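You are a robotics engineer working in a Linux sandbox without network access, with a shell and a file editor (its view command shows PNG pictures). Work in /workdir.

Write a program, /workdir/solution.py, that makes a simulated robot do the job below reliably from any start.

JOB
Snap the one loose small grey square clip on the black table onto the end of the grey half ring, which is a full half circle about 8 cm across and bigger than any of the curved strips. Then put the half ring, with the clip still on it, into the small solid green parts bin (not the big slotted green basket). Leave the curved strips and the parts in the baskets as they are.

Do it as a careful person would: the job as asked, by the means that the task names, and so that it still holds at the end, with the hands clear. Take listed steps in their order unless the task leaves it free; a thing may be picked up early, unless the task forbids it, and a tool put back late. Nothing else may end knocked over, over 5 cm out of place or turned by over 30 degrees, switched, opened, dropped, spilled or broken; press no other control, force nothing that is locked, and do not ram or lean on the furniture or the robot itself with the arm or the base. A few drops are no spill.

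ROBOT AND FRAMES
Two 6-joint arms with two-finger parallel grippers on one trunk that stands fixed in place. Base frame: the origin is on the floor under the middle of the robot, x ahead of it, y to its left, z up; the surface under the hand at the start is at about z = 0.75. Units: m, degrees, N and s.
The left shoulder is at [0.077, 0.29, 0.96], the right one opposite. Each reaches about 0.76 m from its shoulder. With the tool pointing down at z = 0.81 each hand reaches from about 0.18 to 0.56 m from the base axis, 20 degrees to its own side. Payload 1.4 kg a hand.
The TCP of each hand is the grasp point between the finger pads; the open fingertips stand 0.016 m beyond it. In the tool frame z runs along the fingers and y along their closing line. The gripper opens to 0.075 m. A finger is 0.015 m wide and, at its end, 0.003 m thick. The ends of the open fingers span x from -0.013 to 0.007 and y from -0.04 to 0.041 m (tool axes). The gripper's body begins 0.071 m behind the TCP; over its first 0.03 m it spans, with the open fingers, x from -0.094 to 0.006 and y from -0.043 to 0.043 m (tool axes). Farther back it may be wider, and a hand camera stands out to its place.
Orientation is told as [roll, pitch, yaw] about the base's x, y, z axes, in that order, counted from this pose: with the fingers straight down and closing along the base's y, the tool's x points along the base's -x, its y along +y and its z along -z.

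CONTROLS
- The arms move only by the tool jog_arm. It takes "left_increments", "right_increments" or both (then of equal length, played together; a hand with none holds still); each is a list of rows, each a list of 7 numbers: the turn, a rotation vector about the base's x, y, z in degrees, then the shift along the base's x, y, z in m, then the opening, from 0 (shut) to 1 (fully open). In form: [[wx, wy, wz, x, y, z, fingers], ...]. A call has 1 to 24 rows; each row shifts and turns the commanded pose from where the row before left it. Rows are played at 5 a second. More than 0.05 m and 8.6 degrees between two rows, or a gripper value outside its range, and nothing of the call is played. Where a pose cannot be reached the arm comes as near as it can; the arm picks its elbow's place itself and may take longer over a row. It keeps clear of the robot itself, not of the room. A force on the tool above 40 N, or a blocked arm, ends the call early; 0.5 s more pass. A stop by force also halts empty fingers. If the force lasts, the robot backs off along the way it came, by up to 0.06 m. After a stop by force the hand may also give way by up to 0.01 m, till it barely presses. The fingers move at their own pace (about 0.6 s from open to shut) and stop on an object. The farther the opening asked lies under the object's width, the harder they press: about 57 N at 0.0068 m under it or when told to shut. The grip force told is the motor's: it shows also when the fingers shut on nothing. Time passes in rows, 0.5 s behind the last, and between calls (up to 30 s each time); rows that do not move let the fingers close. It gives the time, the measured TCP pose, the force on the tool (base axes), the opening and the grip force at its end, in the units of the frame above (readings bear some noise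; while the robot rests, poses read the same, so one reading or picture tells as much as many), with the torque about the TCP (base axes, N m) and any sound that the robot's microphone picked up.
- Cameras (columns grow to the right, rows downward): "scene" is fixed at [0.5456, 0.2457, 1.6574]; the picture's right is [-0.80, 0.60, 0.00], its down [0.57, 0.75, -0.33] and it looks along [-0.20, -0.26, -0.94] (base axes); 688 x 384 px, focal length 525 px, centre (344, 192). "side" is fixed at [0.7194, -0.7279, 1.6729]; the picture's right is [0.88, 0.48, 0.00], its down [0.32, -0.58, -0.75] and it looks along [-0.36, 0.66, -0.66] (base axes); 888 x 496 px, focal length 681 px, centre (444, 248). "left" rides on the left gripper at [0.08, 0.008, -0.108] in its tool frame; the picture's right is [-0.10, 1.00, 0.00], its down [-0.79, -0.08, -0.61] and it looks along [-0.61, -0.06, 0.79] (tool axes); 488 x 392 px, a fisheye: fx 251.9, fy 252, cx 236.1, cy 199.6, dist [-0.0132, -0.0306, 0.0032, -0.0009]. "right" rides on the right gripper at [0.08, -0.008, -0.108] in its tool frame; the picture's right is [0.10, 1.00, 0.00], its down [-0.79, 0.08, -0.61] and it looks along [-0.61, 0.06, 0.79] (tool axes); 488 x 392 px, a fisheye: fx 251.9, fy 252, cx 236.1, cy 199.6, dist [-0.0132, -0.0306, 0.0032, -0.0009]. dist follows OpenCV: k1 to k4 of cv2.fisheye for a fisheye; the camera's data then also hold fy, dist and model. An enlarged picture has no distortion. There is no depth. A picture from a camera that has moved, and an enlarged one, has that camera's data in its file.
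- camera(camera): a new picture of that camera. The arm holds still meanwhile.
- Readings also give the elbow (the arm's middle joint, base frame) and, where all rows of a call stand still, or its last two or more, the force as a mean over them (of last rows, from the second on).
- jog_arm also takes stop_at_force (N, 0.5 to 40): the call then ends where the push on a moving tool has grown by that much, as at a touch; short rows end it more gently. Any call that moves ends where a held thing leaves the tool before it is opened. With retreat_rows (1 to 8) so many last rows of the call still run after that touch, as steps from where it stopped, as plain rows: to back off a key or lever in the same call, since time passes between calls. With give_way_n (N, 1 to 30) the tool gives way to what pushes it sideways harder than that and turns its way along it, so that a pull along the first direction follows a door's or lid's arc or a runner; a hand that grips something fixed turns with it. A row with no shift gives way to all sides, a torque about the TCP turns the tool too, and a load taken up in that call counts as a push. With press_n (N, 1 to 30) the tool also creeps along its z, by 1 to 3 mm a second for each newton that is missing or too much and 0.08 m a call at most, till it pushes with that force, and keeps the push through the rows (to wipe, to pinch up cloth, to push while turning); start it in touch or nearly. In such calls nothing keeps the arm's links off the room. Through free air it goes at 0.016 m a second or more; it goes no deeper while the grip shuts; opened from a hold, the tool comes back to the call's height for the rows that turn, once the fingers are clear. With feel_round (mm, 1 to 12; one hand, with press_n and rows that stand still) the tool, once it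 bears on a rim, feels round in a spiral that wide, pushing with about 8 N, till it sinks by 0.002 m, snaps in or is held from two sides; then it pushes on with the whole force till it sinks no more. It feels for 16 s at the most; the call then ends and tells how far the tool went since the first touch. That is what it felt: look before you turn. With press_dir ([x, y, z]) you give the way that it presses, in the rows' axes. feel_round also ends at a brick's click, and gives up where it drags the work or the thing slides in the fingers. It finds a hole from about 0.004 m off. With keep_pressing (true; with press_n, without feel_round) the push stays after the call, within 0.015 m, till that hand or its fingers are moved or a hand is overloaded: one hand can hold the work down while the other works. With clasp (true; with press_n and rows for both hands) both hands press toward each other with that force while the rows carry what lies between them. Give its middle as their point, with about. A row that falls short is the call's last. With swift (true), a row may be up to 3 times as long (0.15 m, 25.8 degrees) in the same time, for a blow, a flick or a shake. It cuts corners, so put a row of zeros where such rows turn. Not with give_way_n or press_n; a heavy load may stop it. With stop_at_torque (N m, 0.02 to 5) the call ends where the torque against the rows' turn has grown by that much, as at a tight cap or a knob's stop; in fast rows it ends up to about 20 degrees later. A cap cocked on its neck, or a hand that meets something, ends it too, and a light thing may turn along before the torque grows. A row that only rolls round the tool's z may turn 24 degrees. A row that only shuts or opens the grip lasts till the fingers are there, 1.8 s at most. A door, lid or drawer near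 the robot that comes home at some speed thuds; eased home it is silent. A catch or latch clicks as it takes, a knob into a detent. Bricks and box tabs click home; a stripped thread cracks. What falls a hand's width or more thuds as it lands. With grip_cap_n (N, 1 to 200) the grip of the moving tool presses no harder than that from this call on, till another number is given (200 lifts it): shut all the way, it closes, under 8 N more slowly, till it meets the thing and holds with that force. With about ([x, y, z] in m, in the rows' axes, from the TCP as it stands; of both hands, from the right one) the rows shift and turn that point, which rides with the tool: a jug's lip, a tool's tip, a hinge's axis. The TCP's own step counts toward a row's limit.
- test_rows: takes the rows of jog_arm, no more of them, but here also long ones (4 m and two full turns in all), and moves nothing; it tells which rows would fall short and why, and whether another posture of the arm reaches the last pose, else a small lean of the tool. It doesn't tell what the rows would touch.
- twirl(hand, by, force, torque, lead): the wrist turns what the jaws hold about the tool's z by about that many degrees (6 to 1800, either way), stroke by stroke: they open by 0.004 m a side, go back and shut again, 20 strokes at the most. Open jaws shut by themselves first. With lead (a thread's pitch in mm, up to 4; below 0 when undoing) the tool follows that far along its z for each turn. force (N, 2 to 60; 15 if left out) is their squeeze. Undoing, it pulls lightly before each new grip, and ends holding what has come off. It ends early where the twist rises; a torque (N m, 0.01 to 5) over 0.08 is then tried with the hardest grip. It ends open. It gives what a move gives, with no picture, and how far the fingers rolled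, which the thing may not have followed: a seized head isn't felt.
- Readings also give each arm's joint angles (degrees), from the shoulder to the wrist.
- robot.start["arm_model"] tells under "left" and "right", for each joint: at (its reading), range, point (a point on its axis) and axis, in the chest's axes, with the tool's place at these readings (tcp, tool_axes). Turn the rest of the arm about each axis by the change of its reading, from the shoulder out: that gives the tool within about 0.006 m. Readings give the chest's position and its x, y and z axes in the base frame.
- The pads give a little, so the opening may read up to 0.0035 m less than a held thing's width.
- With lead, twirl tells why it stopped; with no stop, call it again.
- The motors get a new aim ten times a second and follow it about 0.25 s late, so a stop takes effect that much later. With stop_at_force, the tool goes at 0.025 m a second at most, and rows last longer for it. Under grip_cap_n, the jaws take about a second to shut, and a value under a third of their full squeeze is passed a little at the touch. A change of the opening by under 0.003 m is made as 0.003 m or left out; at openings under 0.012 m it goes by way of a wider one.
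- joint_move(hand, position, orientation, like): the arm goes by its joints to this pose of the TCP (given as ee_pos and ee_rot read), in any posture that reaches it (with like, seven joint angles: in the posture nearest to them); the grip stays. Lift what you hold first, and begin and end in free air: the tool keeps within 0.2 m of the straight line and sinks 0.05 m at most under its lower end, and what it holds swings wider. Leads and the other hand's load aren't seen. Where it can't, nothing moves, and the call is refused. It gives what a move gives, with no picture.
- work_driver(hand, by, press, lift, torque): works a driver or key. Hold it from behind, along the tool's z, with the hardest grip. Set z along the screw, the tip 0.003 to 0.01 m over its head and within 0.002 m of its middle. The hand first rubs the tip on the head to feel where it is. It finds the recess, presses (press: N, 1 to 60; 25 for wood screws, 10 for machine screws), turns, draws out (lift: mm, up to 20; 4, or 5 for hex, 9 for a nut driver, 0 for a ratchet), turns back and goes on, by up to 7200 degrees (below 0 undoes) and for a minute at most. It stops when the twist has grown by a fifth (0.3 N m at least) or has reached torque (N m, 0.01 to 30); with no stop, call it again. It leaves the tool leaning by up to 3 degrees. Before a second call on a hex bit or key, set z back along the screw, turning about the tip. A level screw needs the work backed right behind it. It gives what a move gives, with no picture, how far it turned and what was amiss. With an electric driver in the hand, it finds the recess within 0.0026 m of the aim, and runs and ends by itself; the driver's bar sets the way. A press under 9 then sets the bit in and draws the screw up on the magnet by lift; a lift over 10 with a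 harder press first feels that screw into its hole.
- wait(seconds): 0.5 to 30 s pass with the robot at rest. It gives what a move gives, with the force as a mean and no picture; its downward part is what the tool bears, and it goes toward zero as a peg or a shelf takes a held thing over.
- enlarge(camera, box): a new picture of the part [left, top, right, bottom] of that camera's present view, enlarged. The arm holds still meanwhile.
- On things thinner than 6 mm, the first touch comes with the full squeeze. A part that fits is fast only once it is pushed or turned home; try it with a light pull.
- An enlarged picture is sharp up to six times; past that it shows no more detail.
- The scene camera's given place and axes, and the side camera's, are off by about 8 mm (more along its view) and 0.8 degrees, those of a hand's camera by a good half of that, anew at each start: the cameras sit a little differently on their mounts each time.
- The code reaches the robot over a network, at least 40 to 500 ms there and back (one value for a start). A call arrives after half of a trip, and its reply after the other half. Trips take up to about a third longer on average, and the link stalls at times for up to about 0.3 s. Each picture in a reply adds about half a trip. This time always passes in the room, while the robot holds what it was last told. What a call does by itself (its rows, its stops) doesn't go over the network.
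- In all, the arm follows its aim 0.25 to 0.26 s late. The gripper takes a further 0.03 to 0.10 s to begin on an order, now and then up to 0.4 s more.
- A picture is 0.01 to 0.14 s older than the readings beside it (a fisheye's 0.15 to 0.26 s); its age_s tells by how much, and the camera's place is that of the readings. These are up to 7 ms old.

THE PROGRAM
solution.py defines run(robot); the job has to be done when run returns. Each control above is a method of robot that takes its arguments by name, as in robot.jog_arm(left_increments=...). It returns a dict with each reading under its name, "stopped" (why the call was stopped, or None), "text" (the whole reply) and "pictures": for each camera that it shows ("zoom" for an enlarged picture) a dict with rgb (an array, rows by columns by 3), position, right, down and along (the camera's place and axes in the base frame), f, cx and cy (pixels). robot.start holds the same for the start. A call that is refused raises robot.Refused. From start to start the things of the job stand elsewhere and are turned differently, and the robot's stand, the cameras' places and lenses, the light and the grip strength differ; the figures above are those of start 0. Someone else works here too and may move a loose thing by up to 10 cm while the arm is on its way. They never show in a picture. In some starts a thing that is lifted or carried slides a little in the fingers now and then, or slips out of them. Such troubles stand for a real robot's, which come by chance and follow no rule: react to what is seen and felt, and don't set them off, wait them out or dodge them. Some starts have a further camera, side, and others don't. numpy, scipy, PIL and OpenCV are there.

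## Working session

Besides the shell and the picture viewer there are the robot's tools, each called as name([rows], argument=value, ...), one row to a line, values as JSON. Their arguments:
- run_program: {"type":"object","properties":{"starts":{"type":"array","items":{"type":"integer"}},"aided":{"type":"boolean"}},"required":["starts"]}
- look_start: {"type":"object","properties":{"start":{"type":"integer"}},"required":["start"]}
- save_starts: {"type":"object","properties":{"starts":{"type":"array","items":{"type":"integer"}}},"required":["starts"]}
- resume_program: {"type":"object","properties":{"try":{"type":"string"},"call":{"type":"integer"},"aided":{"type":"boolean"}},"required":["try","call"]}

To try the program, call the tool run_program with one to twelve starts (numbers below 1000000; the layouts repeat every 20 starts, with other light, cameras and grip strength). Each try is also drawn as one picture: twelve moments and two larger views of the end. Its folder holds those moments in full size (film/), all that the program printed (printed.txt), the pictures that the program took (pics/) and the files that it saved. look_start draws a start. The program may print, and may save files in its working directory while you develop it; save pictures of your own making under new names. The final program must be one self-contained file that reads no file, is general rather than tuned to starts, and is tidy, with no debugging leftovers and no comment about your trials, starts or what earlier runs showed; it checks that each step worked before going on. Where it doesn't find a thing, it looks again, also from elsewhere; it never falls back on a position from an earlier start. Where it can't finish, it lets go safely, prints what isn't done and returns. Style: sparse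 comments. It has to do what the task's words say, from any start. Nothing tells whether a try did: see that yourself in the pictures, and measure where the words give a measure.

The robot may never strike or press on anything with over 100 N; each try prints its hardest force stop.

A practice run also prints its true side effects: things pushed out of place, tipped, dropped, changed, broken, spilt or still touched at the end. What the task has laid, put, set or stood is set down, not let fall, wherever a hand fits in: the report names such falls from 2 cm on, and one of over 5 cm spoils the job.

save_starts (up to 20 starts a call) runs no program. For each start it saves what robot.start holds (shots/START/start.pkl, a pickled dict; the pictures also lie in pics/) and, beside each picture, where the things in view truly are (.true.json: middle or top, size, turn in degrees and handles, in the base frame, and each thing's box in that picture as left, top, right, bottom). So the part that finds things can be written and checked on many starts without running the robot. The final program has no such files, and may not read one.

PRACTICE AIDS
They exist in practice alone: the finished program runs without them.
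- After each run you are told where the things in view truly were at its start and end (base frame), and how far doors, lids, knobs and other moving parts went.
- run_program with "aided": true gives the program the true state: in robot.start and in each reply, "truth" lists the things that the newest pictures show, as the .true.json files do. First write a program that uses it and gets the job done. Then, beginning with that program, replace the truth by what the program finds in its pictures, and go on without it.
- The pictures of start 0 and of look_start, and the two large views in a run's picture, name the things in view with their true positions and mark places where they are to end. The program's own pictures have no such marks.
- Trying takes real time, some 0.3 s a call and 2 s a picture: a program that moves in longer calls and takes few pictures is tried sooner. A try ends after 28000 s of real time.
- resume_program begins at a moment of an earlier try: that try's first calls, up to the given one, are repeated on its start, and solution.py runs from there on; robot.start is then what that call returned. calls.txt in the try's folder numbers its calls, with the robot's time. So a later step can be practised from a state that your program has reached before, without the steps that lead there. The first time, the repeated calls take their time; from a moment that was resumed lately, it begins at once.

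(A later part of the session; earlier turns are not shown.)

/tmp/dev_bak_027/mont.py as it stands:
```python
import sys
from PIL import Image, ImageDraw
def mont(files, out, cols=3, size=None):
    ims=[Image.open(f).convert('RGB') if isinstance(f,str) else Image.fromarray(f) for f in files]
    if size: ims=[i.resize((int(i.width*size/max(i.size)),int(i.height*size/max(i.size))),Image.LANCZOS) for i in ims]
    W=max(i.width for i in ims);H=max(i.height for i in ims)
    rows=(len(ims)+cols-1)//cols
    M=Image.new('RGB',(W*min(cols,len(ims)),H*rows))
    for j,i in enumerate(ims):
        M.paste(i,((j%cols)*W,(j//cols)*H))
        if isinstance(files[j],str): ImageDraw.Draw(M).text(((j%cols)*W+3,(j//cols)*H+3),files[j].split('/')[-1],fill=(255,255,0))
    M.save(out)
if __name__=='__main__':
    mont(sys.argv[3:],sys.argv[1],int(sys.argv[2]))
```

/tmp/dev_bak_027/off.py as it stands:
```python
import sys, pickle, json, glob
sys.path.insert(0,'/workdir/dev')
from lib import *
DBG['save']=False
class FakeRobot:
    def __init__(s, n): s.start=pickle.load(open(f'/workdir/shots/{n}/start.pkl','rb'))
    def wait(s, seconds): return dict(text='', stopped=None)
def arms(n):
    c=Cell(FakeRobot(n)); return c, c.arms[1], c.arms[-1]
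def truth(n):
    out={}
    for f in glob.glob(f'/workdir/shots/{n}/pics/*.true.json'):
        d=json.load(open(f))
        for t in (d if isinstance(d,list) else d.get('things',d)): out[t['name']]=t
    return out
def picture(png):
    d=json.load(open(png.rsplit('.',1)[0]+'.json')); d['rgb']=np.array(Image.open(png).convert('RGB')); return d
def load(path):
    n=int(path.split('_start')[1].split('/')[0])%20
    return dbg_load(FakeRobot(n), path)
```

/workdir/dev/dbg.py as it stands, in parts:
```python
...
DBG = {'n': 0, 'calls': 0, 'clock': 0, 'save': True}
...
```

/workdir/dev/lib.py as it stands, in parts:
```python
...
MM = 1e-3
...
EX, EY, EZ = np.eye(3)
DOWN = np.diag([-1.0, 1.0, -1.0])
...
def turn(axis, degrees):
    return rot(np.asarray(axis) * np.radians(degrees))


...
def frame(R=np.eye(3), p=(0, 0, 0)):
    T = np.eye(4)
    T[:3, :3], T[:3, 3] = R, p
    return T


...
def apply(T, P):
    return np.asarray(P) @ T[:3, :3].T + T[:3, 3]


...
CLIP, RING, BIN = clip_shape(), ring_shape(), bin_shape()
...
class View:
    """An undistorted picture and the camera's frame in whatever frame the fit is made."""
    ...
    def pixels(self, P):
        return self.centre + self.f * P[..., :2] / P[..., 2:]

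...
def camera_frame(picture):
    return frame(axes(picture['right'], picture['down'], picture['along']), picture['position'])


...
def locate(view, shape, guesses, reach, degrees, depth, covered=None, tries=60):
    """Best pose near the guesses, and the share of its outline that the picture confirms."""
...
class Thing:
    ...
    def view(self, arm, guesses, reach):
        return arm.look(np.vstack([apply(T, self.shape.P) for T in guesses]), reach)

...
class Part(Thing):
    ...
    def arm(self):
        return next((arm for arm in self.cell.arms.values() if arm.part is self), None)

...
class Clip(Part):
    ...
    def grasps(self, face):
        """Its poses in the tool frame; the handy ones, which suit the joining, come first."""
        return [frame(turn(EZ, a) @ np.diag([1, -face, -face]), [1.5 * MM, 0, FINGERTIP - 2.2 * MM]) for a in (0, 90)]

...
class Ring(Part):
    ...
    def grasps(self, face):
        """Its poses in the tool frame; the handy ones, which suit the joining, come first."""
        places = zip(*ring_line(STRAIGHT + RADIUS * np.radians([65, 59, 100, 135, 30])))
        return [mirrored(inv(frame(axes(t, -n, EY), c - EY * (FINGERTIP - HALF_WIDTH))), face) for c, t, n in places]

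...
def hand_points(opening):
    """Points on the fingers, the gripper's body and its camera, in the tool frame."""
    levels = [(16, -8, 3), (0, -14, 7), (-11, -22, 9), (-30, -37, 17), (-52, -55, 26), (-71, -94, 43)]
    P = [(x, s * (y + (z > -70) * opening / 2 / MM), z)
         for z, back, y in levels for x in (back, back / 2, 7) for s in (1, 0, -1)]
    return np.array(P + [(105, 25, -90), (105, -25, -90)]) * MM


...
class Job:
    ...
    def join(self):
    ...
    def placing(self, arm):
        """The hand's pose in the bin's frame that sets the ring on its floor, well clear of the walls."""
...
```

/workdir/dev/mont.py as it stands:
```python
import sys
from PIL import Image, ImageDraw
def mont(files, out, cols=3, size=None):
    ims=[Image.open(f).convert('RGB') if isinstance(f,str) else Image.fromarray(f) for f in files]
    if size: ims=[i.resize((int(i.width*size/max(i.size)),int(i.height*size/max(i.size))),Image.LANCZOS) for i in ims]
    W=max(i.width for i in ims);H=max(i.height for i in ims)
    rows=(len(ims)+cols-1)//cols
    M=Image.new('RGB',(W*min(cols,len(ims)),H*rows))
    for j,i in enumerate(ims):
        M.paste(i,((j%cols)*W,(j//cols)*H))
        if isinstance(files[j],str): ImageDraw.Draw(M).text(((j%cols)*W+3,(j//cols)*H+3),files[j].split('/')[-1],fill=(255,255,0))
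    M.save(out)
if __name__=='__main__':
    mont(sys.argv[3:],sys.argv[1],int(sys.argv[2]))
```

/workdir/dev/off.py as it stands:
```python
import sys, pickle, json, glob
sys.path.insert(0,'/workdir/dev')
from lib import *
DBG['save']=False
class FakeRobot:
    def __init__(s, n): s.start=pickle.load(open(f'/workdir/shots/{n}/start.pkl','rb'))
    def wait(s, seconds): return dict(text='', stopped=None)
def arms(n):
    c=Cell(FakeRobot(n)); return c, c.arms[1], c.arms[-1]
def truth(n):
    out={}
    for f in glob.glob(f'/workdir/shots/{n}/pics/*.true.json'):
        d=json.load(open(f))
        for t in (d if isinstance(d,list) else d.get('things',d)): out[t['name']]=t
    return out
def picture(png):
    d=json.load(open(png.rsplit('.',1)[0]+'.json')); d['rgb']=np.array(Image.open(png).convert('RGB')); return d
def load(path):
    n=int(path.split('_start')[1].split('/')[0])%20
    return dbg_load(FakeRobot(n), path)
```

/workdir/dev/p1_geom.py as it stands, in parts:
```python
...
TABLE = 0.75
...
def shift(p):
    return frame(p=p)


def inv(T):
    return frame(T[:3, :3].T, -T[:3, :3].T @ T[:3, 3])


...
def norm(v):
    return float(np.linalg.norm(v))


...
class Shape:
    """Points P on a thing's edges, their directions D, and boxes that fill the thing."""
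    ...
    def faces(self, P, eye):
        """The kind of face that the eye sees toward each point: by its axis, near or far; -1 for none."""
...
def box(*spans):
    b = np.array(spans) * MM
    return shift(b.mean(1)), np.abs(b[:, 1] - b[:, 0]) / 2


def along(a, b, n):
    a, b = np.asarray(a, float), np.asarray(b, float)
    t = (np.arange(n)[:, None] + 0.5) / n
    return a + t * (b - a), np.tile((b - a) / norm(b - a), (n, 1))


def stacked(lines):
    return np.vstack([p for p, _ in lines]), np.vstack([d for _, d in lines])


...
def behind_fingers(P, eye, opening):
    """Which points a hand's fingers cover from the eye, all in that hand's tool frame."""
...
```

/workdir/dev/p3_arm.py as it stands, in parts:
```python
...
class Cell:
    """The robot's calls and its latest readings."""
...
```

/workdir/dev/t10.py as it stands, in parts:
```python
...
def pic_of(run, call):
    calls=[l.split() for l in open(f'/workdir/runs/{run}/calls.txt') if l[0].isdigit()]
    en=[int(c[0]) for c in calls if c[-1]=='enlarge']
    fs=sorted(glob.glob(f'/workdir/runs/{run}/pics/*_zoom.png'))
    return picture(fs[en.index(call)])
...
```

```bash
cd /workdir && for n in 3 9; do echo == $n; grep -vE "sight (ring|clip)|touch|calibrate|\] at |mouth|clip on" runs/028_start$n/log.txt | cut -c1-150; done
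```

```text
== 3
[9 10] search bin 1.075 0.718 [519.91 144.58 749.8 ] mm [ -2.85  -2.08 -14.33] deg
[19 26] search clip 0.919 0.853 [ 383.95 -166.21  755.04] mm [ -6.64  -6.46 177.9 ] deg
[24 36] search ring 0.952 0.92 [373.54 -37.14 755.72] mm [-69.54 -72.82  67.27] deg
[48 69] held ring 0.772 [ 2.03 -0.46  2.03] mm [-0.71  2.71  1.21] deg
[74 104] held clip 0.833 [5.67 0.09 1.68] mm [-0.31 -0.72  0.17] deg
[79 114] held ring 0.765 [-0.69  4.59 -1.53] mm [-6.12 -1.99 -2.93] deg
[82 118] held clip 0.664 [-0.17 -0.   -0.31] mm [-0.15  0.01  0.14] deg
[83 118] held ring 0.716 [-0.27  0.46  0.3 ] mm [ 0.31 -0.32 -0.3 ] deg
[85 118] pair [0.75 0.9  0.69 0.7 ] X [34.49 -6.77 -0.  ] mm [-2.88  0.18 -1.3 ] deg 
[88 123] pair [0.76 0.96 0.67 0.7 ] X [20.6   0.13 -7.34] mm [-0.45  1.64  0.52] deg 
[92 126] pair [0.76 0.91 0.68 0.7 ] X [13.93  0.72 -3.12] mm [-0.    2.1   0.06] deg 
[95 130] pair [0.76 0.87 0.67 0.69] X [11.16 -0.51 -2.41] mm [-0.08  2.64 -0.28] deg 
[98 133] pair [0.74 0.82 0.69 0.66] X [6.84 0.16 0.23] mm [ 0.12  1.92 -1.2 ] deg 
[98 133] attempt 6.842 0.157 0.23 error [-2.16  0.01  0.38] aside -0.5
[101 137] pair [0.74 0.91 0.7  0.67] X [10.89 -1.13 -1.55] mm [ 0.34  2.16 -0.57] deg 
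[104 141] pair [0.74 0.91 0.7  0.67] X [ 9.22 -1.5  -1.88] mm [ 0.09  1.89 -0.54] deg 
[107 144] pair [0.74 0.91 0.69 0.7 ] X [ 8.07  0.66 -1.43] mm [ 0.12  1.93 -0.69] deg 
[110 148] pair [0.76 0.92 0.7  0.69] X [ 8.78 -1.52 -2.62] mm [ 0.15  2.01 -0.53] deg 
[113 152] pair [0.75 0.91 0.7  0.67] X [ 9.43 -1.95 -2.13] mm [-0.01  1.92 -0.6 ] deg 
[116 155] pair [0.75 0.94 0.69 0.68] X [ 8.64 -0.45 -2.14] mm [-0.01  1.8  -0.57] deg 
[119 159] pair [0.71 0.89 0.68 0.69] X [ 1.92 -0.29  0.1 ] mm [ 0.22  1.86 -0.79] deg 
[119 159] attempt 1.924 -0.294 0.104 error [ 0.36 -0.13  0.12] aside -0.578
[122 161] pair [0.7  0.87 0.65 0.66] X [-0.87  0.03  0.39] mm [-0.4   0.41 -0.8 ] deg 
[125 163] pair [0.7  0.89 0.64 0.7 ] X [-3.59 -0.04  0.45] mm [ 0.01  0.55 -0.48] deg 
[126 168] TEXT heard: snap
[126 168] press 16 True
[129 170] pair [0.72 0.82 0.59 0.7 ] X [-5.28 -0.17  0.1 ] mm [0.05 0.58 0.02] deg 
[133 176] held ring 0.645 [-0.03  0.2  -0.07] mm [-0.12 -0.08 -0.29] deg
[133 176] placing 11.822 [505.71 134.9  772.87] mm [ -3.42  -7.08 -29.67] deg
[138 186] sight bin 0.458 [-16.2   46.16 -22.51] mm [7.93 9.29 6.32] deg
[138 186] TROUBLE the bin is no longer where it was
[141 188] search bin 0.985 0.625 [502.7  227.91 751.4 ] mm [ -1.45   4.01 165.58] deg
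[142 188] held ring 0.729 [-1.08  2.9  -1.25] mm [-3.6  -2.42 -1.83] deg
[142 188] placing 11.042 [493.69 224.2  773.05] mm [ -3.5  -11.27 -22.13] deg
[145 194] sight bin 0.62 [  1.56 -16.34   2.51] mm [-2.5   1.97  0.65] deg
[146 194] held ring 0.75 [ 0.01  0.03 -0.04] mm [-0.03 -0.04 -0.01] deg
[149 198] sight bin 0.554 [ 1.97 -0.3   1.48] mm [-1.09 -2.31  0.86] deg
[153 202] sight bin 0.571 [-0.28 -2.88 -0.55] mm [ 4.92  3.03 -3.33] deg
[158 208] sight bin 0.531 [ 0.05 -5.32  0.18] mm [ 0.19  0.22 -0.33] deg
[159 208] held ring 0.713 [-0.02  0.08 -0.06] mm [-0.12 -0.08 -0.05] deg
[167 219] search ring 0.724 0.59 [544.64 262.92 764.14] mm [ -34.57   99.09 -102.64] deg
[170 223] search bin 1.062 0.684 [500.9  242.87 753.12] mm [  0.04  -1.68 -13.5 ] deg
[170 223] in bin [42.31 30.81  2.15] mm [-45.95  91.85 -93.17] deg [ 7.33 24.47 -0.04]
== 9
[11 12] search bin 1.093 0.761 [508.32 249.29 751.94] mm [  0.7   -1.34 -35.21] deg
[19 24] search clip 0.735 0.812 [ 374.12 -172.96  755.41] mm [   1.62    1.05 -178.66] deg
[24 34] search ring 0.967 0.908 [367.84 -42.11 758.58] mm [-66.81 -73.49  70.94] deg
[48 63] held ring 0.778 [ 2.09 -1.15  2.2 ] mm [-0.33  3.08  1.39] deg
[73 92] held clip 0.676 [-0.47  0.32  3.49] mm [-0.8  -0.09  0.71] deg
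[78 102] held ring 0.806 [ 0.01  0.34 -0.07] mm [-0.43 -0.06 -0.39] deg
[81 105] held clip 0.687 [-0.31  0.03 -0.49] mm [ 0.   -0.13  0.03] deg
[82 105] held ring 0.815 [-0.02 -0.04 -0.04] mm [-0.07 -0.05  0.01] deg
[84 105] pair [0.71 0.98 0.69 0.82] X [33.65 -2.63 -0.94] mm [-3.56 -1.55  2.05] deg 
[87 113] TROUBLE a part has slid too far in the fingers
[91 118] held clip 0.673 [-0.56  0.04 -0.73] mm [ 0.28  0.92 -0.21] deg
[95 126] held clip 0.526 [0.57 0.1  0.73] mm [ 0.11 -0.24 -0.34] deg
[108 143] search clip 0.866 0.827 [328.97   0.52 761.48] mm [  2.2    0.14 -60.15] deg
[124 164] held clip 0.563 [1.13 0.37 3.57] mm [-0.35  0.01  0.15] deg
[125 164] held clip 0.575 [-0.01  0.   -0.04] mm [-0.19  0.06  0.08] deg
[130 175] held clip 0.727 [-0.18 -0.02 -0.26] mm [0.12 0.06 0.06] deg
[142 189] search clip 0.892 0.78 [328.66   2.8  761.72] mm [ -0.21  -1.85 150.89] deg
[160 209] held clip 0.666 [0.1  0.35 3.38] mm [0.02 0.39 0.22] deg
[166 220] held ring 0.823 [-0.17  0.95 -0.25] mm [-1.2  -0.36 -0.67] deg
[171 225] held clip 0.659 [-0.07 -0.05 -0.11] mm [-0.72 -0.2   0.4 ] deg
[172 225] held ring 0.795 [0.05 0.12 0.  ] mm [-0.09  0.02 -0.06] deg
[174 225] pair [0.71 0.96 0.7  0.83] X [32.09 -1.15  0.57] mm [-2.92 -1.12  1.52] deg 
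[180 232] pair [0.71 0.97 0.74 0.78] X [22.82  1.87 -6.11] mm [-0.16  2.3  -0.41] deg 
[186 236] pair [0.69 0.92 0.73 0.77] X [13.35  0.21 -3.13] mm [0.37 1.95 0.04] deg 
[189 239] pair [0.69 0.93 0.74 0.76] X [ 8.76 -1.07 -3.66] mm [0.32 1.72 0.65] deg 
[192 242] pair [0.67 0.92 0.72 0.77] X [ 9.74 -0.66 -1.14] mm [0.38 1.7  0.67] deg 
[195 245] pair [0.66 0.92 0.69 0.79] X [ 3.95 -0.39  0.36] mm [-0.03  1.45  0.2 ] deg 
[195 245] attempt 3.955 -0.391 0.364 error [-0.74  0.16 -0.89] aside -0.5
[198 247] pair [0.61 0.9  0.7  0.78] X [-3.48 -0.36  0.37] mm [0.28 1.54 0.45] deg 
[199 251] TEXT heard: snap
[199 251] press 16 True
[202 253] pair [0.61 0.93 0.67 0.75] X [-5.22 -0.22  0.28] mm [ 0.24  2.14 -0.07] deg 
[206 258] held ring 0.731 [-0.24  0.63  0.28] mm [ 0.28 -0.27 -0.36] deg
[206 258] placing 11.266 [508.81 235.63 773.87] mm [-2.81 -6.28 62.22] deg
[211 268] sight bin 0.459 [-36.02  -4.26 -14.09] mm [ 0.31 -1.29  1.84] deg
[211 268] TROUBLE the bin is no longer where it was
[215 272] search bin 1.079 0.754 [448.47 286.71 744.88] mm [  1.1   -0.75 -33.68] deg
[216 272] held ring 0.804 [ 0.19 -0.28 -0.29] mm [-0.63  0.25  0.35] deg
[216 272] placing 11.384 [448.17 272.41 773.54] mm [-2.81 -7.19 62.45] deg
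[219 278] sight bin 0.673 [-3.94  4.72 -4.07] mm [0.29 1.05 0.68] deg
[220 278] held ring 0.787 [-0.    0.01 -0.03] mm [-0.04 -0.04 -0.05] deg
[223 281] sight bin 0.677 [ 0.95 -2.5   3.74] mm [-0.75 -2.71 -0.01] deg
[226 284] sight bin 0.682 [0.28 0.39 0.87] mm [ 0.06 -0.23 -0.1 ] deg
[229 286] sight bin 0.664 [-0.93 -1.2   2.04] mm [-0.16 -0.67  0.12] deg
[230 286] held ring 0.728 [-0.04  0.06 -0.02] mm [-0.08 -0.06 -0.04] deg
[238 298] search ring 0.933 0.694 [438.94 319.6  762.3 ] mm [-78.29  41.72 -43.63] deg
[241 300] search bin 1.034 0.803 [443.73 286.   750.97] mm [  1.21  -0.98 -33.13] deg
[241 300] in bin [-20.03  27.59   3.02] mm [-86.13  17.51 -17.06] deg [-6.59 -5.37  1.56]
```

```bash
cd /workdir && grep calibrate runs/028_*/log.txt | cut -c1-120; python3 - <<'E'
import sys,glob; sys.path.insert(0,'/workdir/dev')
from mont import mont
r='/workdir/runs/028_start3/'
fs=[glob.glob(r+f'f*_c{c}_other.jpg')[0] for c in ('138','141','145','153','158')]+glob.glob('/workdir/runs/028_start9/f*_c211_other.jpg')
mont(fs, '/tmp/m.png', 3, 480)
E
```

```text
runs/028_start3/log.txt:[6 8] calibrate left 0.931 [-2.5   2.06  1.09] mm [0.13 0.24 0.38] deg
runs/028_start3/log.txt:[16 23] calibrate right 0.75 [ 1.62 -2.71 -0.03] mm [-0.07  0.12  0.46] deg
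runs/028_start4/log.txt:[5 7] calibrate left 0.778 [ 2.88 -2.54 -5.22] mm [-0.05  0.19 -0.08] deg
runs/028_start4/log.txt:[15 23] calibrate right 0.562 [ 0.25 -1.01 -1.7 ] mm [ 0.45 -0.42  0.92] deg
runs/028_start7/log.txt:[5 6] calibrate left 0.734 [-0.99 -1.5  -0.06] mm [ 0.39 -0.54  0.94] deg
runs/028_start7/log.txt:[14 20] calibrate right 0.719 [-7.67  5.85  1.53] mm [0.45 0.41 1.07] deg
runs/028_start9/log.txt:[8 10] calibrate left 0.806 [ 2.25 -1.79  0.71] mm [ 0.13 -0.26  0.07] deg
runs/028_start9/log.txt:[16 22] calibrate right 0.616 [-13.45   0.97   5.56] mm [-0.21 -0.13  0.5 ] deg
```

View /tmp/m.png

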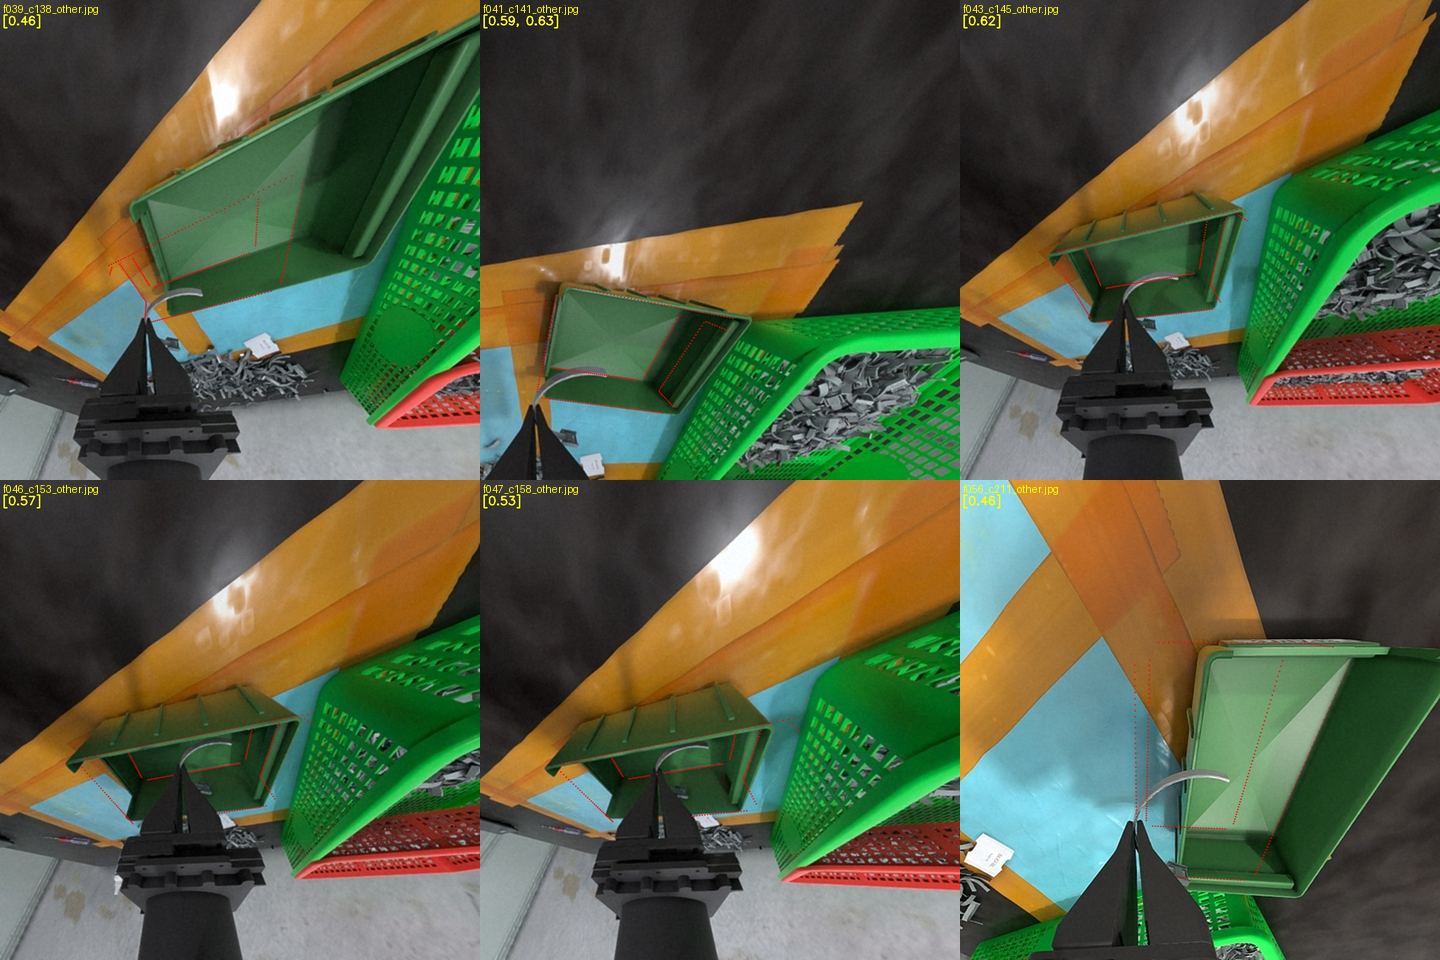

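```bash
cd /workdir && grep -h -B2 "\] at " runs/028_*/log.txt | grep -E "touch|\] at " | cut -c1-100 | paste - - | cut -c1-150; python3 - <<'E'
import sys,glob; sys.path.insert(0,'/workdir/dev')
from off import *
from mont import mont
ims=[]
for n in (1,):
    st=pickle.load(open(f'/workdir/shots/{n}/start.pkl','rb'))
    for cam in ('side','left'):
        print(cam, st['pictures'][cam]['position'])
    v=View(st['pictures']['side'])
    im=v.rgb.copy()
    ims.append(cv2.resize(im[70:320,520:888],None,fx=2.5,fy=2.5,interpolation=cv2.INTER_CUBIC))
mont(ims,'/tmp/m.png',1)
E
```

```text
[44 65] touch 12.11 [10.9 11.9 11.9]	[45 65] at [3.81 0.93 1.87] mm [ 0.68  0.71 -0.55] deg
[71 100] at [5.58 0.89 1.5 ] mm [ 0.07 -0.59  0.2 ] deg	[41 62] touch 11.687 [ 7.6 12.  12.3 12.4]
[42 62] at [2.41 0.42 2.03] mm [ 0.61  0.55 -0.21] deg	[67 95] at [1.16 1.15 1.13] mm [ 0.1  -0.35 -0.13] deg
[52 66] touch 13.612 [ 4.4  5.9  7.8  8.  10.2 12.6 12.8 12.9]	[53 66] at [3.46 2.3  4.21] mm [ 1.39  0.75 -1.49] deg
[79 97] at [4.03 1.38 0.73] mm [ 0.82 -0.33 -0.08] deg	[44 59] touch 11.258 [ 8.3 10.8 11.7 11.9]
[45 59] at [1.91 0.28 0.3 ] mm [ 0.29  0.7  -0.26] deg	[70 89] at [-0.08  1.38  3.45] mm [ 0.18 -0.09 -0.16] deg
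[121 160] at [ 1.19 -1.19  3.64] mm [-0.24  0.06  0.04] deg	[157 206] at [0.49 1.34 3.4 ] mm [0.3  0.37 0.43] deg
side [ 0.59 -0.55  1.88]
left [0.24 0.24 1.12]
```

View /tmp/m.png

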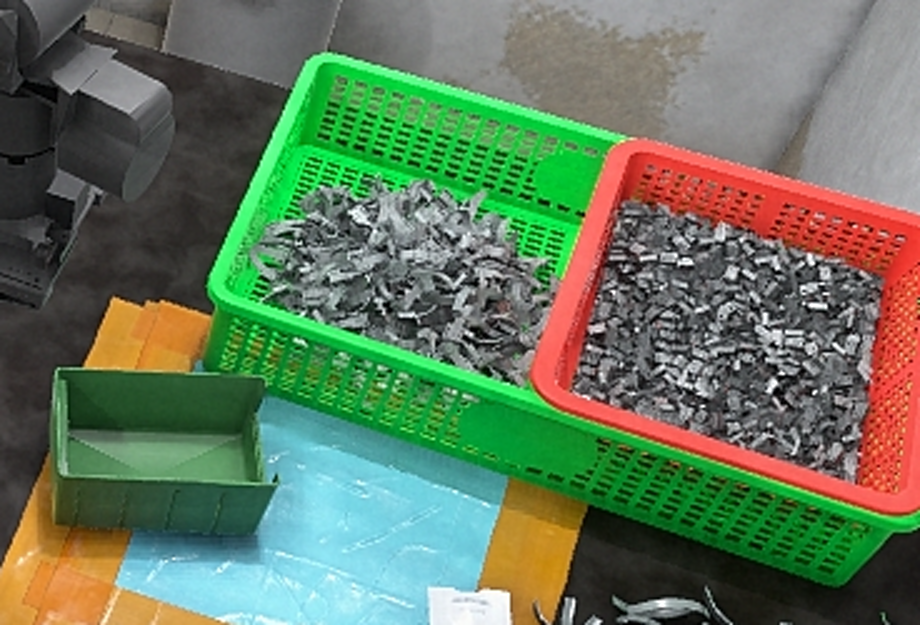

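```bash
cd /workdir && python3 - <<'E'
import sys,glob; sys.path.insert(0,'/workdir/dev')
from off import *
st=pickle.load(open(f'/workdir/shots/1/start.pkl','rb')); v=View(st['pictures']['side'])
def at(u,w,h):
    r=v.T[:3,:3]@np.r_[(np.array([u/2.5+520,w/2.5+70])-v.centre)/v.f,1]; e=v.T[:3,3]
    return (e+r*(TABLE+h-e[2])/r[2]).round(3)
np.set_printoptions(precision=3)
print('foot',at(208,372,0),at(835,585,0))
for h in (0.08,0.1,0.12,0.14): print(h,at(210,292,h),at(915,528,h))
print('bin rim',at(55,370,.075),at(265,378,.075),at(58,478,.075),at(278,482,.075), truth(1)['green spare bin'], truth(1)['half ring']['centre'])
for n in range(20):
    t=truth(n); print(n,t['half ring']['centre'][:2],t['green spare bin']['centre'][:2],t['green spare bin']['yaw'], (np.array(t['green spare bin']['centre'])-t['half ring']['centre'])[:2])
E
```

```text
foot [0.517 0.42  0.75 ] [1.022 0.421 0.75 ]
0.08 [0.499 0.434 0.83 ] [1.041 0.429 0.83 ]
0.1 [0.5   0.415 0.85 ] [1.032 0.411 0.85 ]
0.12 [0.502 0.396 0.87 ] [1.024 0.392 0.87 ]
0.14 [0.504 0.377 0.89 ] [1.015 0.374 0.89 ]
bin rim [0.411 0.306 0.825] [0.565 0.369 0.825] [0.449 0.208 0.825] [0.602 0.275 0.825] {'name': 'green spare bin', 'centre': [0.489, 0.311, 0.787], 'size': [0.11, 0.17, 0.075], 'yaw': 112.0, 'tilt': 0, 'foot_top_z': [0.75, 0.825], 'handles': [[0.565, 0.342, 0.787]], 'box': [244, 124, 334, 245]} [0.402, 0.025, 0.754]
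0 [0.402, -0.025] [0.527, 0.166] -178.0 [0.125 0.191]
1 [0.402, 0.025] [0.489, 0.311] 112.0 [0.087 0.286]
2 [0.452, 0.025] [0.566, 0.245] -112.0 [0.114 0.22 ]
3 [0.402, -0.025] [0.512, 0.147] -13.0 [0.11  0.172]
4 [0.402, -0.025] [0.544, 0.214] 130.0 [0.142 0.239]
5 [0.402, -0.025] [0.575, 0.211] -93.0 [0.173 0.236]
6 [0.402, -0.025] [0.476, 0.268] -62.0 [0.074 0.293]
7 [0.452, -0.075] [0.539, 0.219] 53.0 [0.087 0.294]
8 [0.402, -0.025] [0.502, 0.174] 162.0 [0.1   0.199]
9 [0.402, -0.025] [0.505, 0.25] -34.0 [0.103 0.275]
10 [0.402, -0.025] [0.492, 0.285] 97.0 [0.09 0.31]
11 [0.402, -0.075] [0.548, 0.183] 67.0 [0.146 0.258]
12 [0.402, 0.025] [0.554, 0.233] -114.0 [0.152 0.208]
13 [0.402, -0.025] [0.488, 0.239] -4.0 [0.086 0.264]
14 [0.452, -0.025] [0.522, 0.203] -129.0 [0.07  0.228]
15 [0.402, 0.025] [0.521, 0.279] 26.0 [0.119 0.254]
16 [0.402, -0.025] [0.55, 0.247] 106.0 [0.148 0.272]
17 [0.402, -0.075] [0.536, 0.187] 30.0 [0.134 0.262]
18 [0.452, -0.025] [0.534, 0.212] 130.0 [0.082 0.237]
19 [0.402, -0.025] [0.479, 0.263] -84.0 [0.077 0.288]
```

```bash
cd /workdir/dev && cat > t15.py <<'E'
from off import *
import lib
lib.dbg=lambda *a:None
job=Job(FakeRobot(0)); arm=job.arms[1]; arm.part=job.ring; arm.holds=job.ring.grasps(1)[0]; job.ring.clipped=True
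def basket(P,ring):
    return np.max([ring[0]+0.08-P[:,0], ring[1]+0.40-P[:,1], P[:,2]-TABLE-0.112],0).min()
rng=np.random.default_rng(1)
for n in range(20):
    t=truth(n); b=t['green spare bin']; ring=t['half ring']['centre']; out=[]
    for k in range(4):
        while True:
            a=rng.uniform(0,6.28); d=(k>0)*rng.uniform(.05,.1)*np.array([np.cos(a),np.sin(a),0])
            B=frame(turn(EZ,b['yaw']),[*b['centre'][:2],TABLE]+d)
            if basket(apply(B,BIN.P),ring)>-0.005 or k==0: break
        job.bin.where=B; T=job.placing(arm)
        if T is None: out.append('%s NONE'%B[:2,3]); continue
        H=B@T; e=Rotation.from_matrix(H[:3,:3]@DOWN).as_euler('xyz',degrees=True)
        out.append('%s %4.0f gap %3.0f'%(B[:2,3],e[2],basket(apply(H,hand_points(0.012)),ring)/MM))
    print(n,' | '.join(out))
E
time python3 t15.py
```

```text
0 [0.53 0.17]   90 gap 119 | [0.59 0.24]  100 gap  38 | [0.5  0.23]  100 gap  48 | [0.56 0.1 ]   90 gap 181
1 [0.49 0.31]   30 gap  38 | [0.49 0.23]   30 gap 112 | [0.49 0.25]   30 gap 100 | [0.39 0.32]   40 gap  50
2 [0.57 0.24]   40 gap 102 | [0.5  0.23]   40 gap 118 | [0.62 0.33]   52 gap  14 | [0.51 0.24]   40 gap 107
3 [0.51 0.15]   90 gap 148 | [0.44 0.08]   80 gap 204 | [0.59 0.17]   80 gap 123 | [0.46 0.16]   90 gap 135
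4 [0.54 0.21]   40 gap  75 | [0.49 0.18]   40 gap 109 | [0.58 0.15]  -61 gap 108 | [0.46 0.21]   40 gap  81
5 [0.57 0.21]   11 gap 110 | [0.54 0.13]   10 gap 191 | [0.61 0.3 ]   62 gap  -5 | [0.59 0.26]   61 gap  24
6 [0.48 0.27]   40 gap  23 | [0.53 0.22]   40 gap  74 | [0.42 0.2 ]   40 gap  90 | [0.51 0.21]   40 gap  77
7 [0.54 0.22]   30 gap  40 | [0.57 0.13]   51 gap 108 | [0.6  0.18]   32 gap  82 | [0.5  0.19]   30 gap  66
8 [0.5  0.17]   80 gap 109 | [0.55 0.09]   80 gap 192 | [0.47 0.12]   80 gap 161 | [0.51 0.11]   80 gap 168
9 [0.51 0.25]   60 gap  37 | [0.53 0.2 ]   60 gap  88 | [0.46 0.3 ]   60 gap  12 | [0.48 0.2 ]   60 gap  90
10 [0.49 0.28]   30 gap  15 | [0.45 0.23]   20 gap  82 | [0.55 0.22]   20 gap  84 | [0.52 0.22]   20 gap  86
11 [0.55 0.18]   40 gap  65 | [0.61 0.18]   61 gap  50 | [0.55 0.24]   40 gap  13 | [0.53 0.13]   30 gap 126
12 [0.55 0.23]   40 gap 113 | [0.52 0.17]   40 gap 174 | [0.48 0.19]   40 gap 159 | [0.54 0.17]   40 gap 179
13 [0.49 0.24]   90 gap  56 | [0.53 0.28]   90 gap  18 | [0.58 0.22]   90 gap  72 | [0.51 0.15]   90 gap 141
14 [0.52 0.2 ]   30 gap 100 | [0.49 0.13]   30 gap 168 | [0.59 0.24]   31 gap  67 | [0.54 0.26]   30 gap  47
15 [0.52 0.28]   10 gap 106 | [0.46 0.27]   10 gap 115 | [0.59 0.26]  110 gap  69 | [0.44 0.34]  120 gap  29
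16 [0.55 0.25]   30 gap  50 | [0.49 0.24]   30 gap  58 | [0.47 0.31]   30 gap  -4 | [0.55 0.18]   30 gap 117
17 [0.54 0.19]   20 gap  81 | [0.48 0.24]  -50 gap  51 | [0.61 0.19]   62 gap  38 | [0.6  0.18]   22 gap  92
18 [0.53 0.21]   40 gap  77 | [0.6  0.22]  -61 gap  41 | [0.6  0.21]  -61 gap  48 | [0.58 0.15]  -61 gap 111
19 [0.48 0.26]   30 gap  37 | [0.55 0.27]   30 gap  26 | [0.43 0.32]   30 gap   6 | [0.52 0.31]   30 gap  -4
real	0m6.381s
user	0m6.445s
sys	0m0.048s
```

```bash
cd /workdir/dev && cat > t16.py <<'E'
from t10 import *
from mont import mont
END={'028_start3':(0.499,0.242,-12,130),'028_start9':(0.443,0.288,-32,205)}
def greened(pic):
    r,g,b=np.moveaxis(cv2.GaussianBlur(pic['rgb'].astype(np.float32),(0,0),0.7),2,0)
    w=np.clip((g/(r+1)-0.8)/0.25,0,1)*np.clip((g/(b+1)-1.05)/0.15,0,1)
    return dict(pic,rgb=(pic['rgb']*w[...,None]+(1-w[...,None])*[90,0,90]).astype(np.uint8))
def cases():
    for run in sorted(glob.glob('/workdir/runs/028_*'))+sorted(glob.glob('/workdir/runs/027_start[1256]')):
        run=os.path.basename(run); n=int(run.split('start')[1])
        b=truth(n)['green spare bin']
        for l in open(f'/workdir/runs/{run}/log.txt'):
            if 'search bin' in l or 'sight bin' in l:
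                c=int(l[1:].split()[0]); x,y,a=*b['centre'][:2],b['yaw']
                if run in END and c>END[run][3]: x,y,a=END[run][:3]
                yield run,c,l.split()[2],frame(turn(EZ,a),[x,y,TABLE])
def cover(pic,run):
    st=pickle.load(open(f'/workdir/shots/{int(run.split("start")[1])}/start.pkl','rb'))
    c=Cell(FakeRobot(int(run.split("start")[1]))); hand=camera_frame(pic)@inv(c.arms[1].mount)
    return lambda P,e: behind_fingers(apply(inv(hand),P),apply(inv(hand),e),0.002)
if __name__=='__main__':
    ims=[]; last=None
    for run,c,kind,B in cases():
        if (run,kind)==last and run!='028_start3': continue
        last=(run,kind)
        pic=pic_of(run,c); cov=cover(pic,run); out=[]
        for p in (pic,greened(pic)):
            v=View(p)
            s=[locate(v,BIN,[G],0.03,8,0.02,cov,80) for G in (B@frame(turn(EZ,180)),shift([0.03,-0.08,0])@B,shift([-0.08,-0.02,0])@B,B)]
            out.append('right %.2f (%3.0f) turned %.2f off %.2f %.2f'%(s[3][0],norm((s[3][1]-B)[:3,3])/MM,s[0][0],s[1][0],s[2][0]))
        ims.append(DBG['last']); print(run,c,kind,' || '.join(out),flush=True)
    mont(ims[:12],'/tmp/m.png',4,360)
E
time python3 t16.py
```

```text
028_start3 9 search right 0.70 ( 10) turned 0.65 off 0.46 0.37 || right 0.71 ( 10) turned 0.62 off 0.40 0.25
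028_start3 138 sight right 0.83 ( 10) turned 0.68 off 0.38 0.26 || right 0.76 ( 10) turned 0.67 off 0.56 0.33
028_start3 141 search right 0.68 ( 13) turned 0.67 off 0.36 0.25 || right 0.79 ( 10) turned 0.65 off 0.30 0.25
028_start3 145 sight right 0.72 (  9) turned 0.61 off 0.48 0.37 || right 0.65 (  9) turned 0.60 off 0.44 0.26
028_start3 149 sight right 0.65 (  8) turned 0.52 off 0.37 0.49 || right 0.65 (  8) turned 0.51 off 0.38 0.32
028_start3 153 sight right 0.72 (  8) turned 0.60 off 0.69 0.41 || right 0.72 (  4) turned 0.55 off 0.53 0.35
028_start3 158 sight right 0.68 (  9) turned 0.59 off 0.62 0.37 || right 0.74 (  6) turned 0.61 off 0.61 0.31
028_start3 170 search right 0.70 (  5) turned 0.59 off 0.34 0.35 || right 0.71 (  5) turned 0.56 off 0.32 0.22
028_start4 8 search right 0.73 (  7) turned 0.68 off 0.41 0.38 || right 0.71 (  8) turned 0.69 off 0.39 0.33
028_start4 124 sight right 0.65 (  9) turned 0.61 off 0.42 0.34 || right 0.56 ( 10) turned 0.57 off 0.35 0.36
028_start4 159 search right 0.74 (  8) turned 0.66 off 0.45 0.34 || right 0.70 (  8) turned 0.67 off 0.44 0.48
028_start7 8 search right 0.68 ( 12) turned 0.58 off 0.50 0.33 || right 0.71 ( 15) turned 0.60 off 0.17 0.48
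028_start9 11 search right 0.75 (  3) turned 0.71 off 0.47 0.32 || right 0.74 (  4) turned 0.71 off 0.48 0.24
028_start9 211 sight right 0.85 (  6) turned 0.72 off 0.32 0.49 || right 0.77 (  5) turned 0.71 off 0.63 0.48
028_start9 215 search right 0.68 ( 12) turned 0.64 off 0.61 0.41 || right 0.72 (  6) turned 0.67 off 0.63 0.47
028_start9 219 sight right 0.70 (  3) turned 0.69 off 0.31 0.24 || right 0.71 (  3) turned 0.67 off 0.29 0.28
028_start9 241 search right 0.76 (  4) turned 0.70 off 0.45 0.24 || right 0.75 (  4) turned 0.70 off 0.50 0.21
027_start1 181 search right 0.83 (  7) turned 0.72 off 0.43 0.62 || right 0.87 ( 15) turned 0.63 off 0.32 0.87
027_start1 185 sight right 0.73 (  7) turned 0.74 off 0.25 0.42 || right 0.75 (  5) turned 0.73 off 0.36 0.40
027_start2 121 search right 0.72 ( 21) turned 0.61 off 0.48 0.45 || right 0.68 (  4) turned 0.62 off 0.08 0.40
027_start2 127 sight right 0.79 (  9) turned 0.68 off 0.39 0.45 || right 0.76 (  8) turned 0.60 off 0.41 0.28
027_start5 117 search right 0.67 ( 15) turned 0.63 off 0.32 0.41 || right 0.69 ( 16) turned 0.54 off 0.23 0.40
027_start5 120 sight right 0.73 ( 10) turned 0.66 off 0.52 0.49 || right 0.73 ( 11) turned 0.68 off 0.34 0.45
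027_start6 131 search right 0.78 (  6) turned 0.71 off 0.42 0.46 || right 0.81 (  6) turned 0.68 off 0.42 0.39
027_start6 135 sight right 0.68 (  7) turned 0.62 off 0.45 0.34 || right 0.67 (  7) turned 0.62 off 0.47 0.34
real	0m41.549s
user	0m40.755s
sys	0m0.352s
```

View /tmp/m.png

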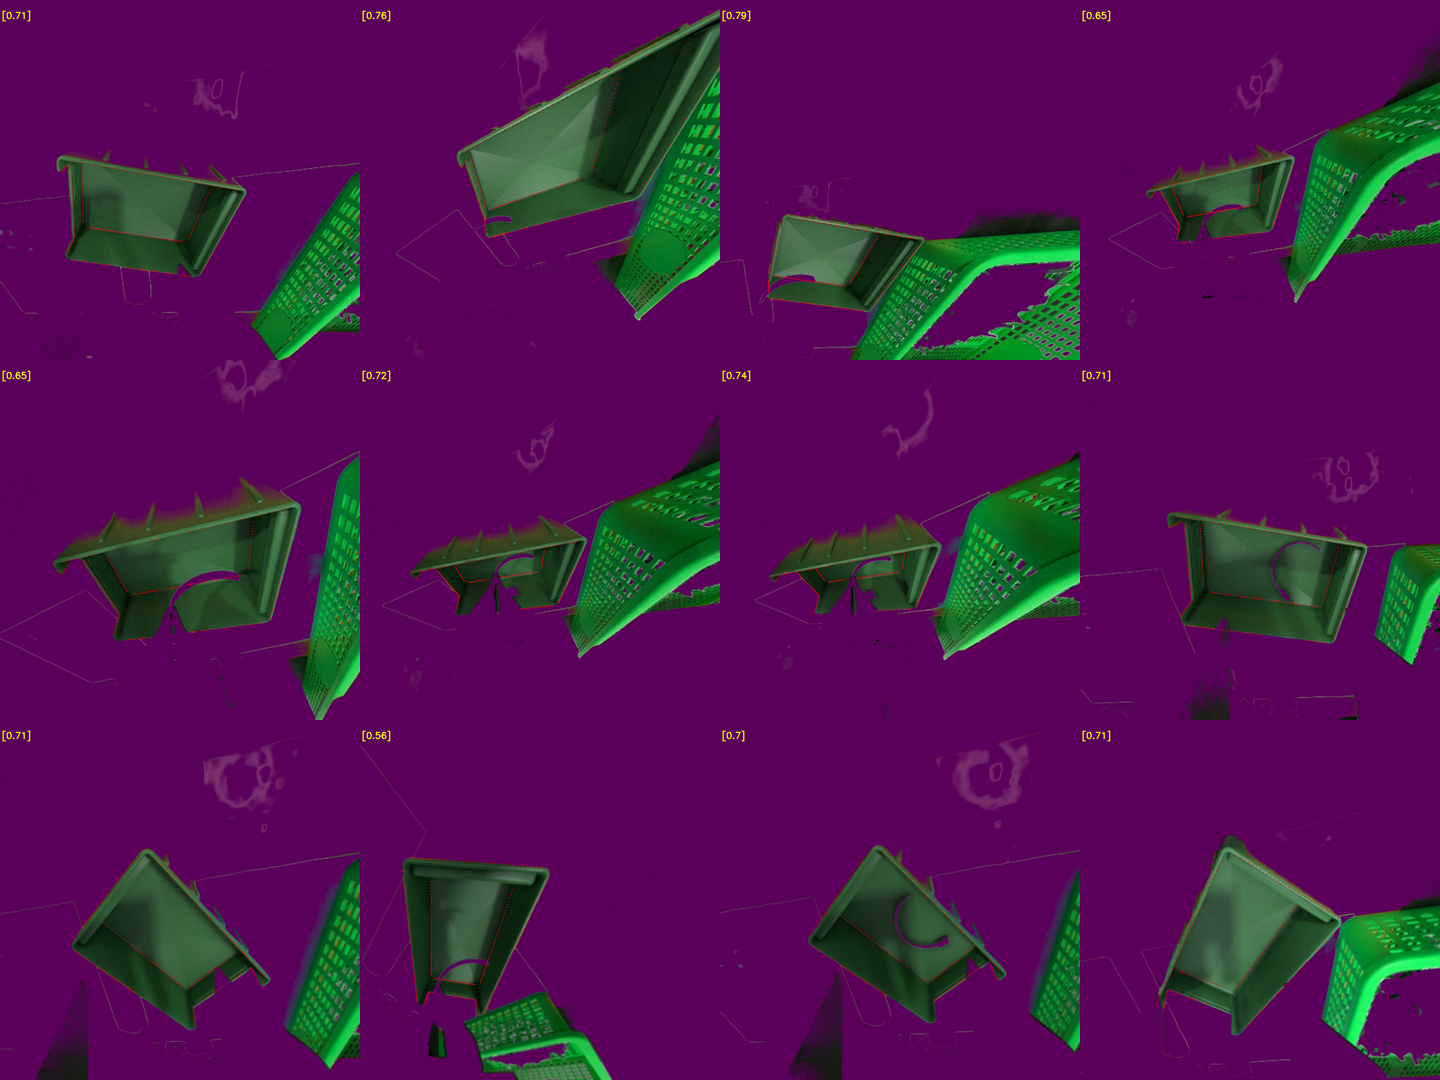

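```bash
cd /workdir/dev && cat > t17.py <<'E'
from t16 import *
def bin2(k):
    boxes = [box((-53, 53), (80, 82), (0, 73)), box((-52, 52), (-82, -80), (0, 37)), box((-45, 45), (72, 81), (52, 62)), box((-50,50),(-80,80),(-1,0))]
    edges = [((-47, 83, 75), (47, 83, 75)), ((-43, -83, 39), (43, -83, 39))]
    for s in (1, -1):
        boxes.append(box((s * 49, s * 50), (-81, 81), (0, 72)))
        edges += [((s * 53, -77, 75), (s * 53, 77, 75)), ((s * 43, -83, 39), (s * 43, -83, 75)),
                  ((s * 48, -73, 2), (s * 48, 73, 2)), ((-42, s * 79, 2), (42, s * 79, 2))]
    return Shape(boxes, *stacked([along(a, b, k) for a, b in np.array(edges) * MM]))
B2=bin2(36)
def greenness(view):
    r,g,b=np.moveaxis(view.smooth,2,0)
    return ((g>1.05*r+3)&(g>1.15*b+3)&(g<2.2*r+25)).astype(np.float32)
def agree(view,T,cov):
    """green on the inside of the walls minus green just beyond the upper edges"""
    green=greenness(view); eye=view.T[:3,3]
    x,y,z=np.mgrid[-1:1:15j,-1:1:23j,0:1:2j].reshape(3,-1)
    P=np.c_[x*0.05,y*0.08,np.where(y<-0.6,0.036,0.072)*z]
    rim=np.c_[x*0.062,y*0.092,np.where((y<-0.99)&(abs(x)<0.6),0.045,0.078)*z][(z>0)&((abs(x)>0.99)|(abs(y)>0.99))]
    out=[]
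    for Q,inner in ((P[z>0],1),(rim,0)):
        e=apply(inv(T),eye)
        hit=B2.faces(Q,e)>=0
        Q=apply(T,Q[hit==inner]); Q=Q[~cov(Q,eye)]
        C=apply(inv(view.T),Q); uv=view.pixels(C).astype(int); ok=(C[:,2]>0)&(uv>=0).all(1)&(uv<488).all(1)
        out.append(green[uv[ok,1],uv[ok,0]].mean() if ok.any() else 0)
    return out
last=None
for run,c,kind,B in cases():
    if (run,kind)==last and run!='028_start3': continue
    last=(run,kind)
    pic=pic_of(run,c); cov=cover(pic,run); v=View(pic)
    s=[locate(v,B2,[G],0.03,8,0.02,cov,80) for G in (B,B@frame(turn(EZ,180)),B@shift([0,-0.07,0]),B@shift([0,0.07,0]))]
    print(run,c,kind,' | '.join('%.2f (%3.0f) %.2f-%.2f'%(x[0],norm((x[1]-B)[:3,3])/MM,*agree(v,x[1],cov)) for x in s),flush=True)
E
time python3 t17.py
```

```text
028_start3 9 search 0.62 (  9) 0.98-0.02 | 0.58 ( 11) 0.99-0.19 | 0.64 (  8) 0.98-0.02 | 0.31 ( 80) 0.32-0.20
028_start3 138 sight 0.76 ( 10) 0.98-0.00 | 0.56 ( 11) 0.98-0.14 | 0.42 ( 44) 0.60-0.19 | 0.58 ( 41) 0.89-0.26
028_start3 141 search 0.60 ( 13) 0.94-0.14 | 0.57 ( 17) 0.87-0.17 | 0.49 ( 15) 0.87-0.00 | 0.46 ( 65) 0.61-0.11
028_start3 145 sight 0.69 (  9) 0.94-0.00 | 0.54 ( 23) 0.95-0.08 | 0.45 ( 33) 0.72-0.24 | 0.41 ( 59) 0.65-0.31
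028_start3 149 sight 0.61 (  7) 0.96-0.00 | 0.44 ( 25) 0.94-0.10 | 0.39 ( 28) 0.73-0.27 | 0.36 ( 45) 0.75-0.38
028_start3 153 sight 0.69 (  8) 0.96-0.00 | 0.53 ( 42) 0.75-0.12 | 0.40 ( 65) 0.46-0.00 | 0.47 ( 66) 0.56-0.31
028_start3 158 sight 0.68 (  9) 0.96-0.00 | 0.51 ( 34) 0.94-0.24 | 0.47 ( 50) 0.95-0.52 | 0.48 ( 38) 0.71-0.31
028_start3 170 search 0.65 (  7) 0.97-0.00 | 0.56 ( 15) 0.97-0.04 | 0.31 ( 23) 0.82-0.21 | 0.42 ( 93) 0.54-0.27
028_start4 8 search 0.76 (  7) 0.96-0.02 | 0.65 (  8) 0.86-0.00 | 0.76 (  7) 0.96-0.02 | 0.52 ( 26) 0.81-0.02
028_start4 124 sight 0.68 (  9) 0.96-0.00 | 0.60 ( 19) 0.85-0.03 | 0.48 ( 75) 0.31-0.47 | 0.31 ( 62) 0.54-0.12
028_start4 159 search 0.75 (  7) 0.95-0.00 | 0.68 (  8) 0.84-0.00 | 0.75 (  7) 0.95-0.00 | 0.49 ( 29) 0.85-0.00
028_start7 8 search 0.74 (  9) 1.00-0.00 | 0.54 ( 15) 0.83-0.00 | 0.53 ( 12) 1.00-0.02 | 0.39 ( 39) 0.81-0.02
028_start9 11 search 0.68 (  6) 0.98-0.03 | 0.60 (  7) 1.00-0.14 | 0.38 ( 38) 0.78-0.12 | 0.43 ( 33) 0.81-0.21
028_start9 211 sight 0.77 (  5) 0.96-0.02 | 0.61 ( 12) 0.95-0.18 | 0.46 ( 51) 0.68-0.04 | 0.48 ( 70) 0.67-0.08
028_start9 215 search 0.75 (  6) 0.97-0.03 | 0.52 ( 20) 0.96-0.04 | 0.75 (  5) 0.97-0.04 | 0.51 (118) 0.30-0.10
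028_start9 219 sight 0.57 (  4) 0.93-0.05 | 0.54 (  4) 0.96-0.06 | 0.39 ( 69) 0.63-0.21 | 0.57 (119) 0.57-0.05
028_start9 241 search 0.70 (  4) 0.97-0.11 | 0.57 ( 10) 0.96-0.11 | 0.70 (  4) 0.96-0.11 | 0.42 ( 37) 0.75-0.27
027_start1 181 search 0.85 (  8) 0.98-0.02 | 0.65 ( 11) 0.81-0.02 | 0.68 ( 43) 0.97-0.39 | 0.61 ( 36) 0.80-0.01
027_start1 185 sight 0.72 (  3) 0.94-0.01 | 0.72 (  5) 0.83-0.03 | 0.54 ( 36) 0.94-0.37 | 0.52 ( 38) 0.76-0.15
027_start2 121 search 0.70 (  3) 0.83-0.00 | 0.56 ( 15) 0.87-0.00 | 0.63 ( 42) 0.78-0.00 | 0.33 ( 40) 0.87-0.06
027_start2 127 sight 0.80 ( 13) 0.95-0.00 | 0.57 ( 22) 0.95-0.09 | 0.42 ( 51) 0.58-0.12 | 0.47 ( 39) 0.94-0.14
027_start5 117 search 0.75 ( 15) 0.85-0.00 | 0.60 ( 16) 0.88-0.00 | 0.34 ( 44) 0.66-0.05 | 0.50 ( 28) 0.74-0.03
027_start5 120 sight 0.71 (  9) 0.95-0.00 | 0.55 (  9) 0.95-0.09 | 0.34 ( 61) 0.67-0.16 | 0.47 ( 71) 0.93-0.64
027_start6 131 search 0.76 (  6) 0.97-0.04 | 0.62 (  6) 0.97-0.14 | 0.47 ( 47) 0.72-0.02 | 0.50 ( 47) 0.97-0.63
027_start6 135 sight 0.67 (  7) 0.95-0.03 | 0.51 (  7) 0.96-0.09 | 0.25 ( 54) 0.60-0.16 | 0.44 ( 20) 0.96-0.55
real	0m21.722s
user	0m21.442s
sys	0m0.200s
```

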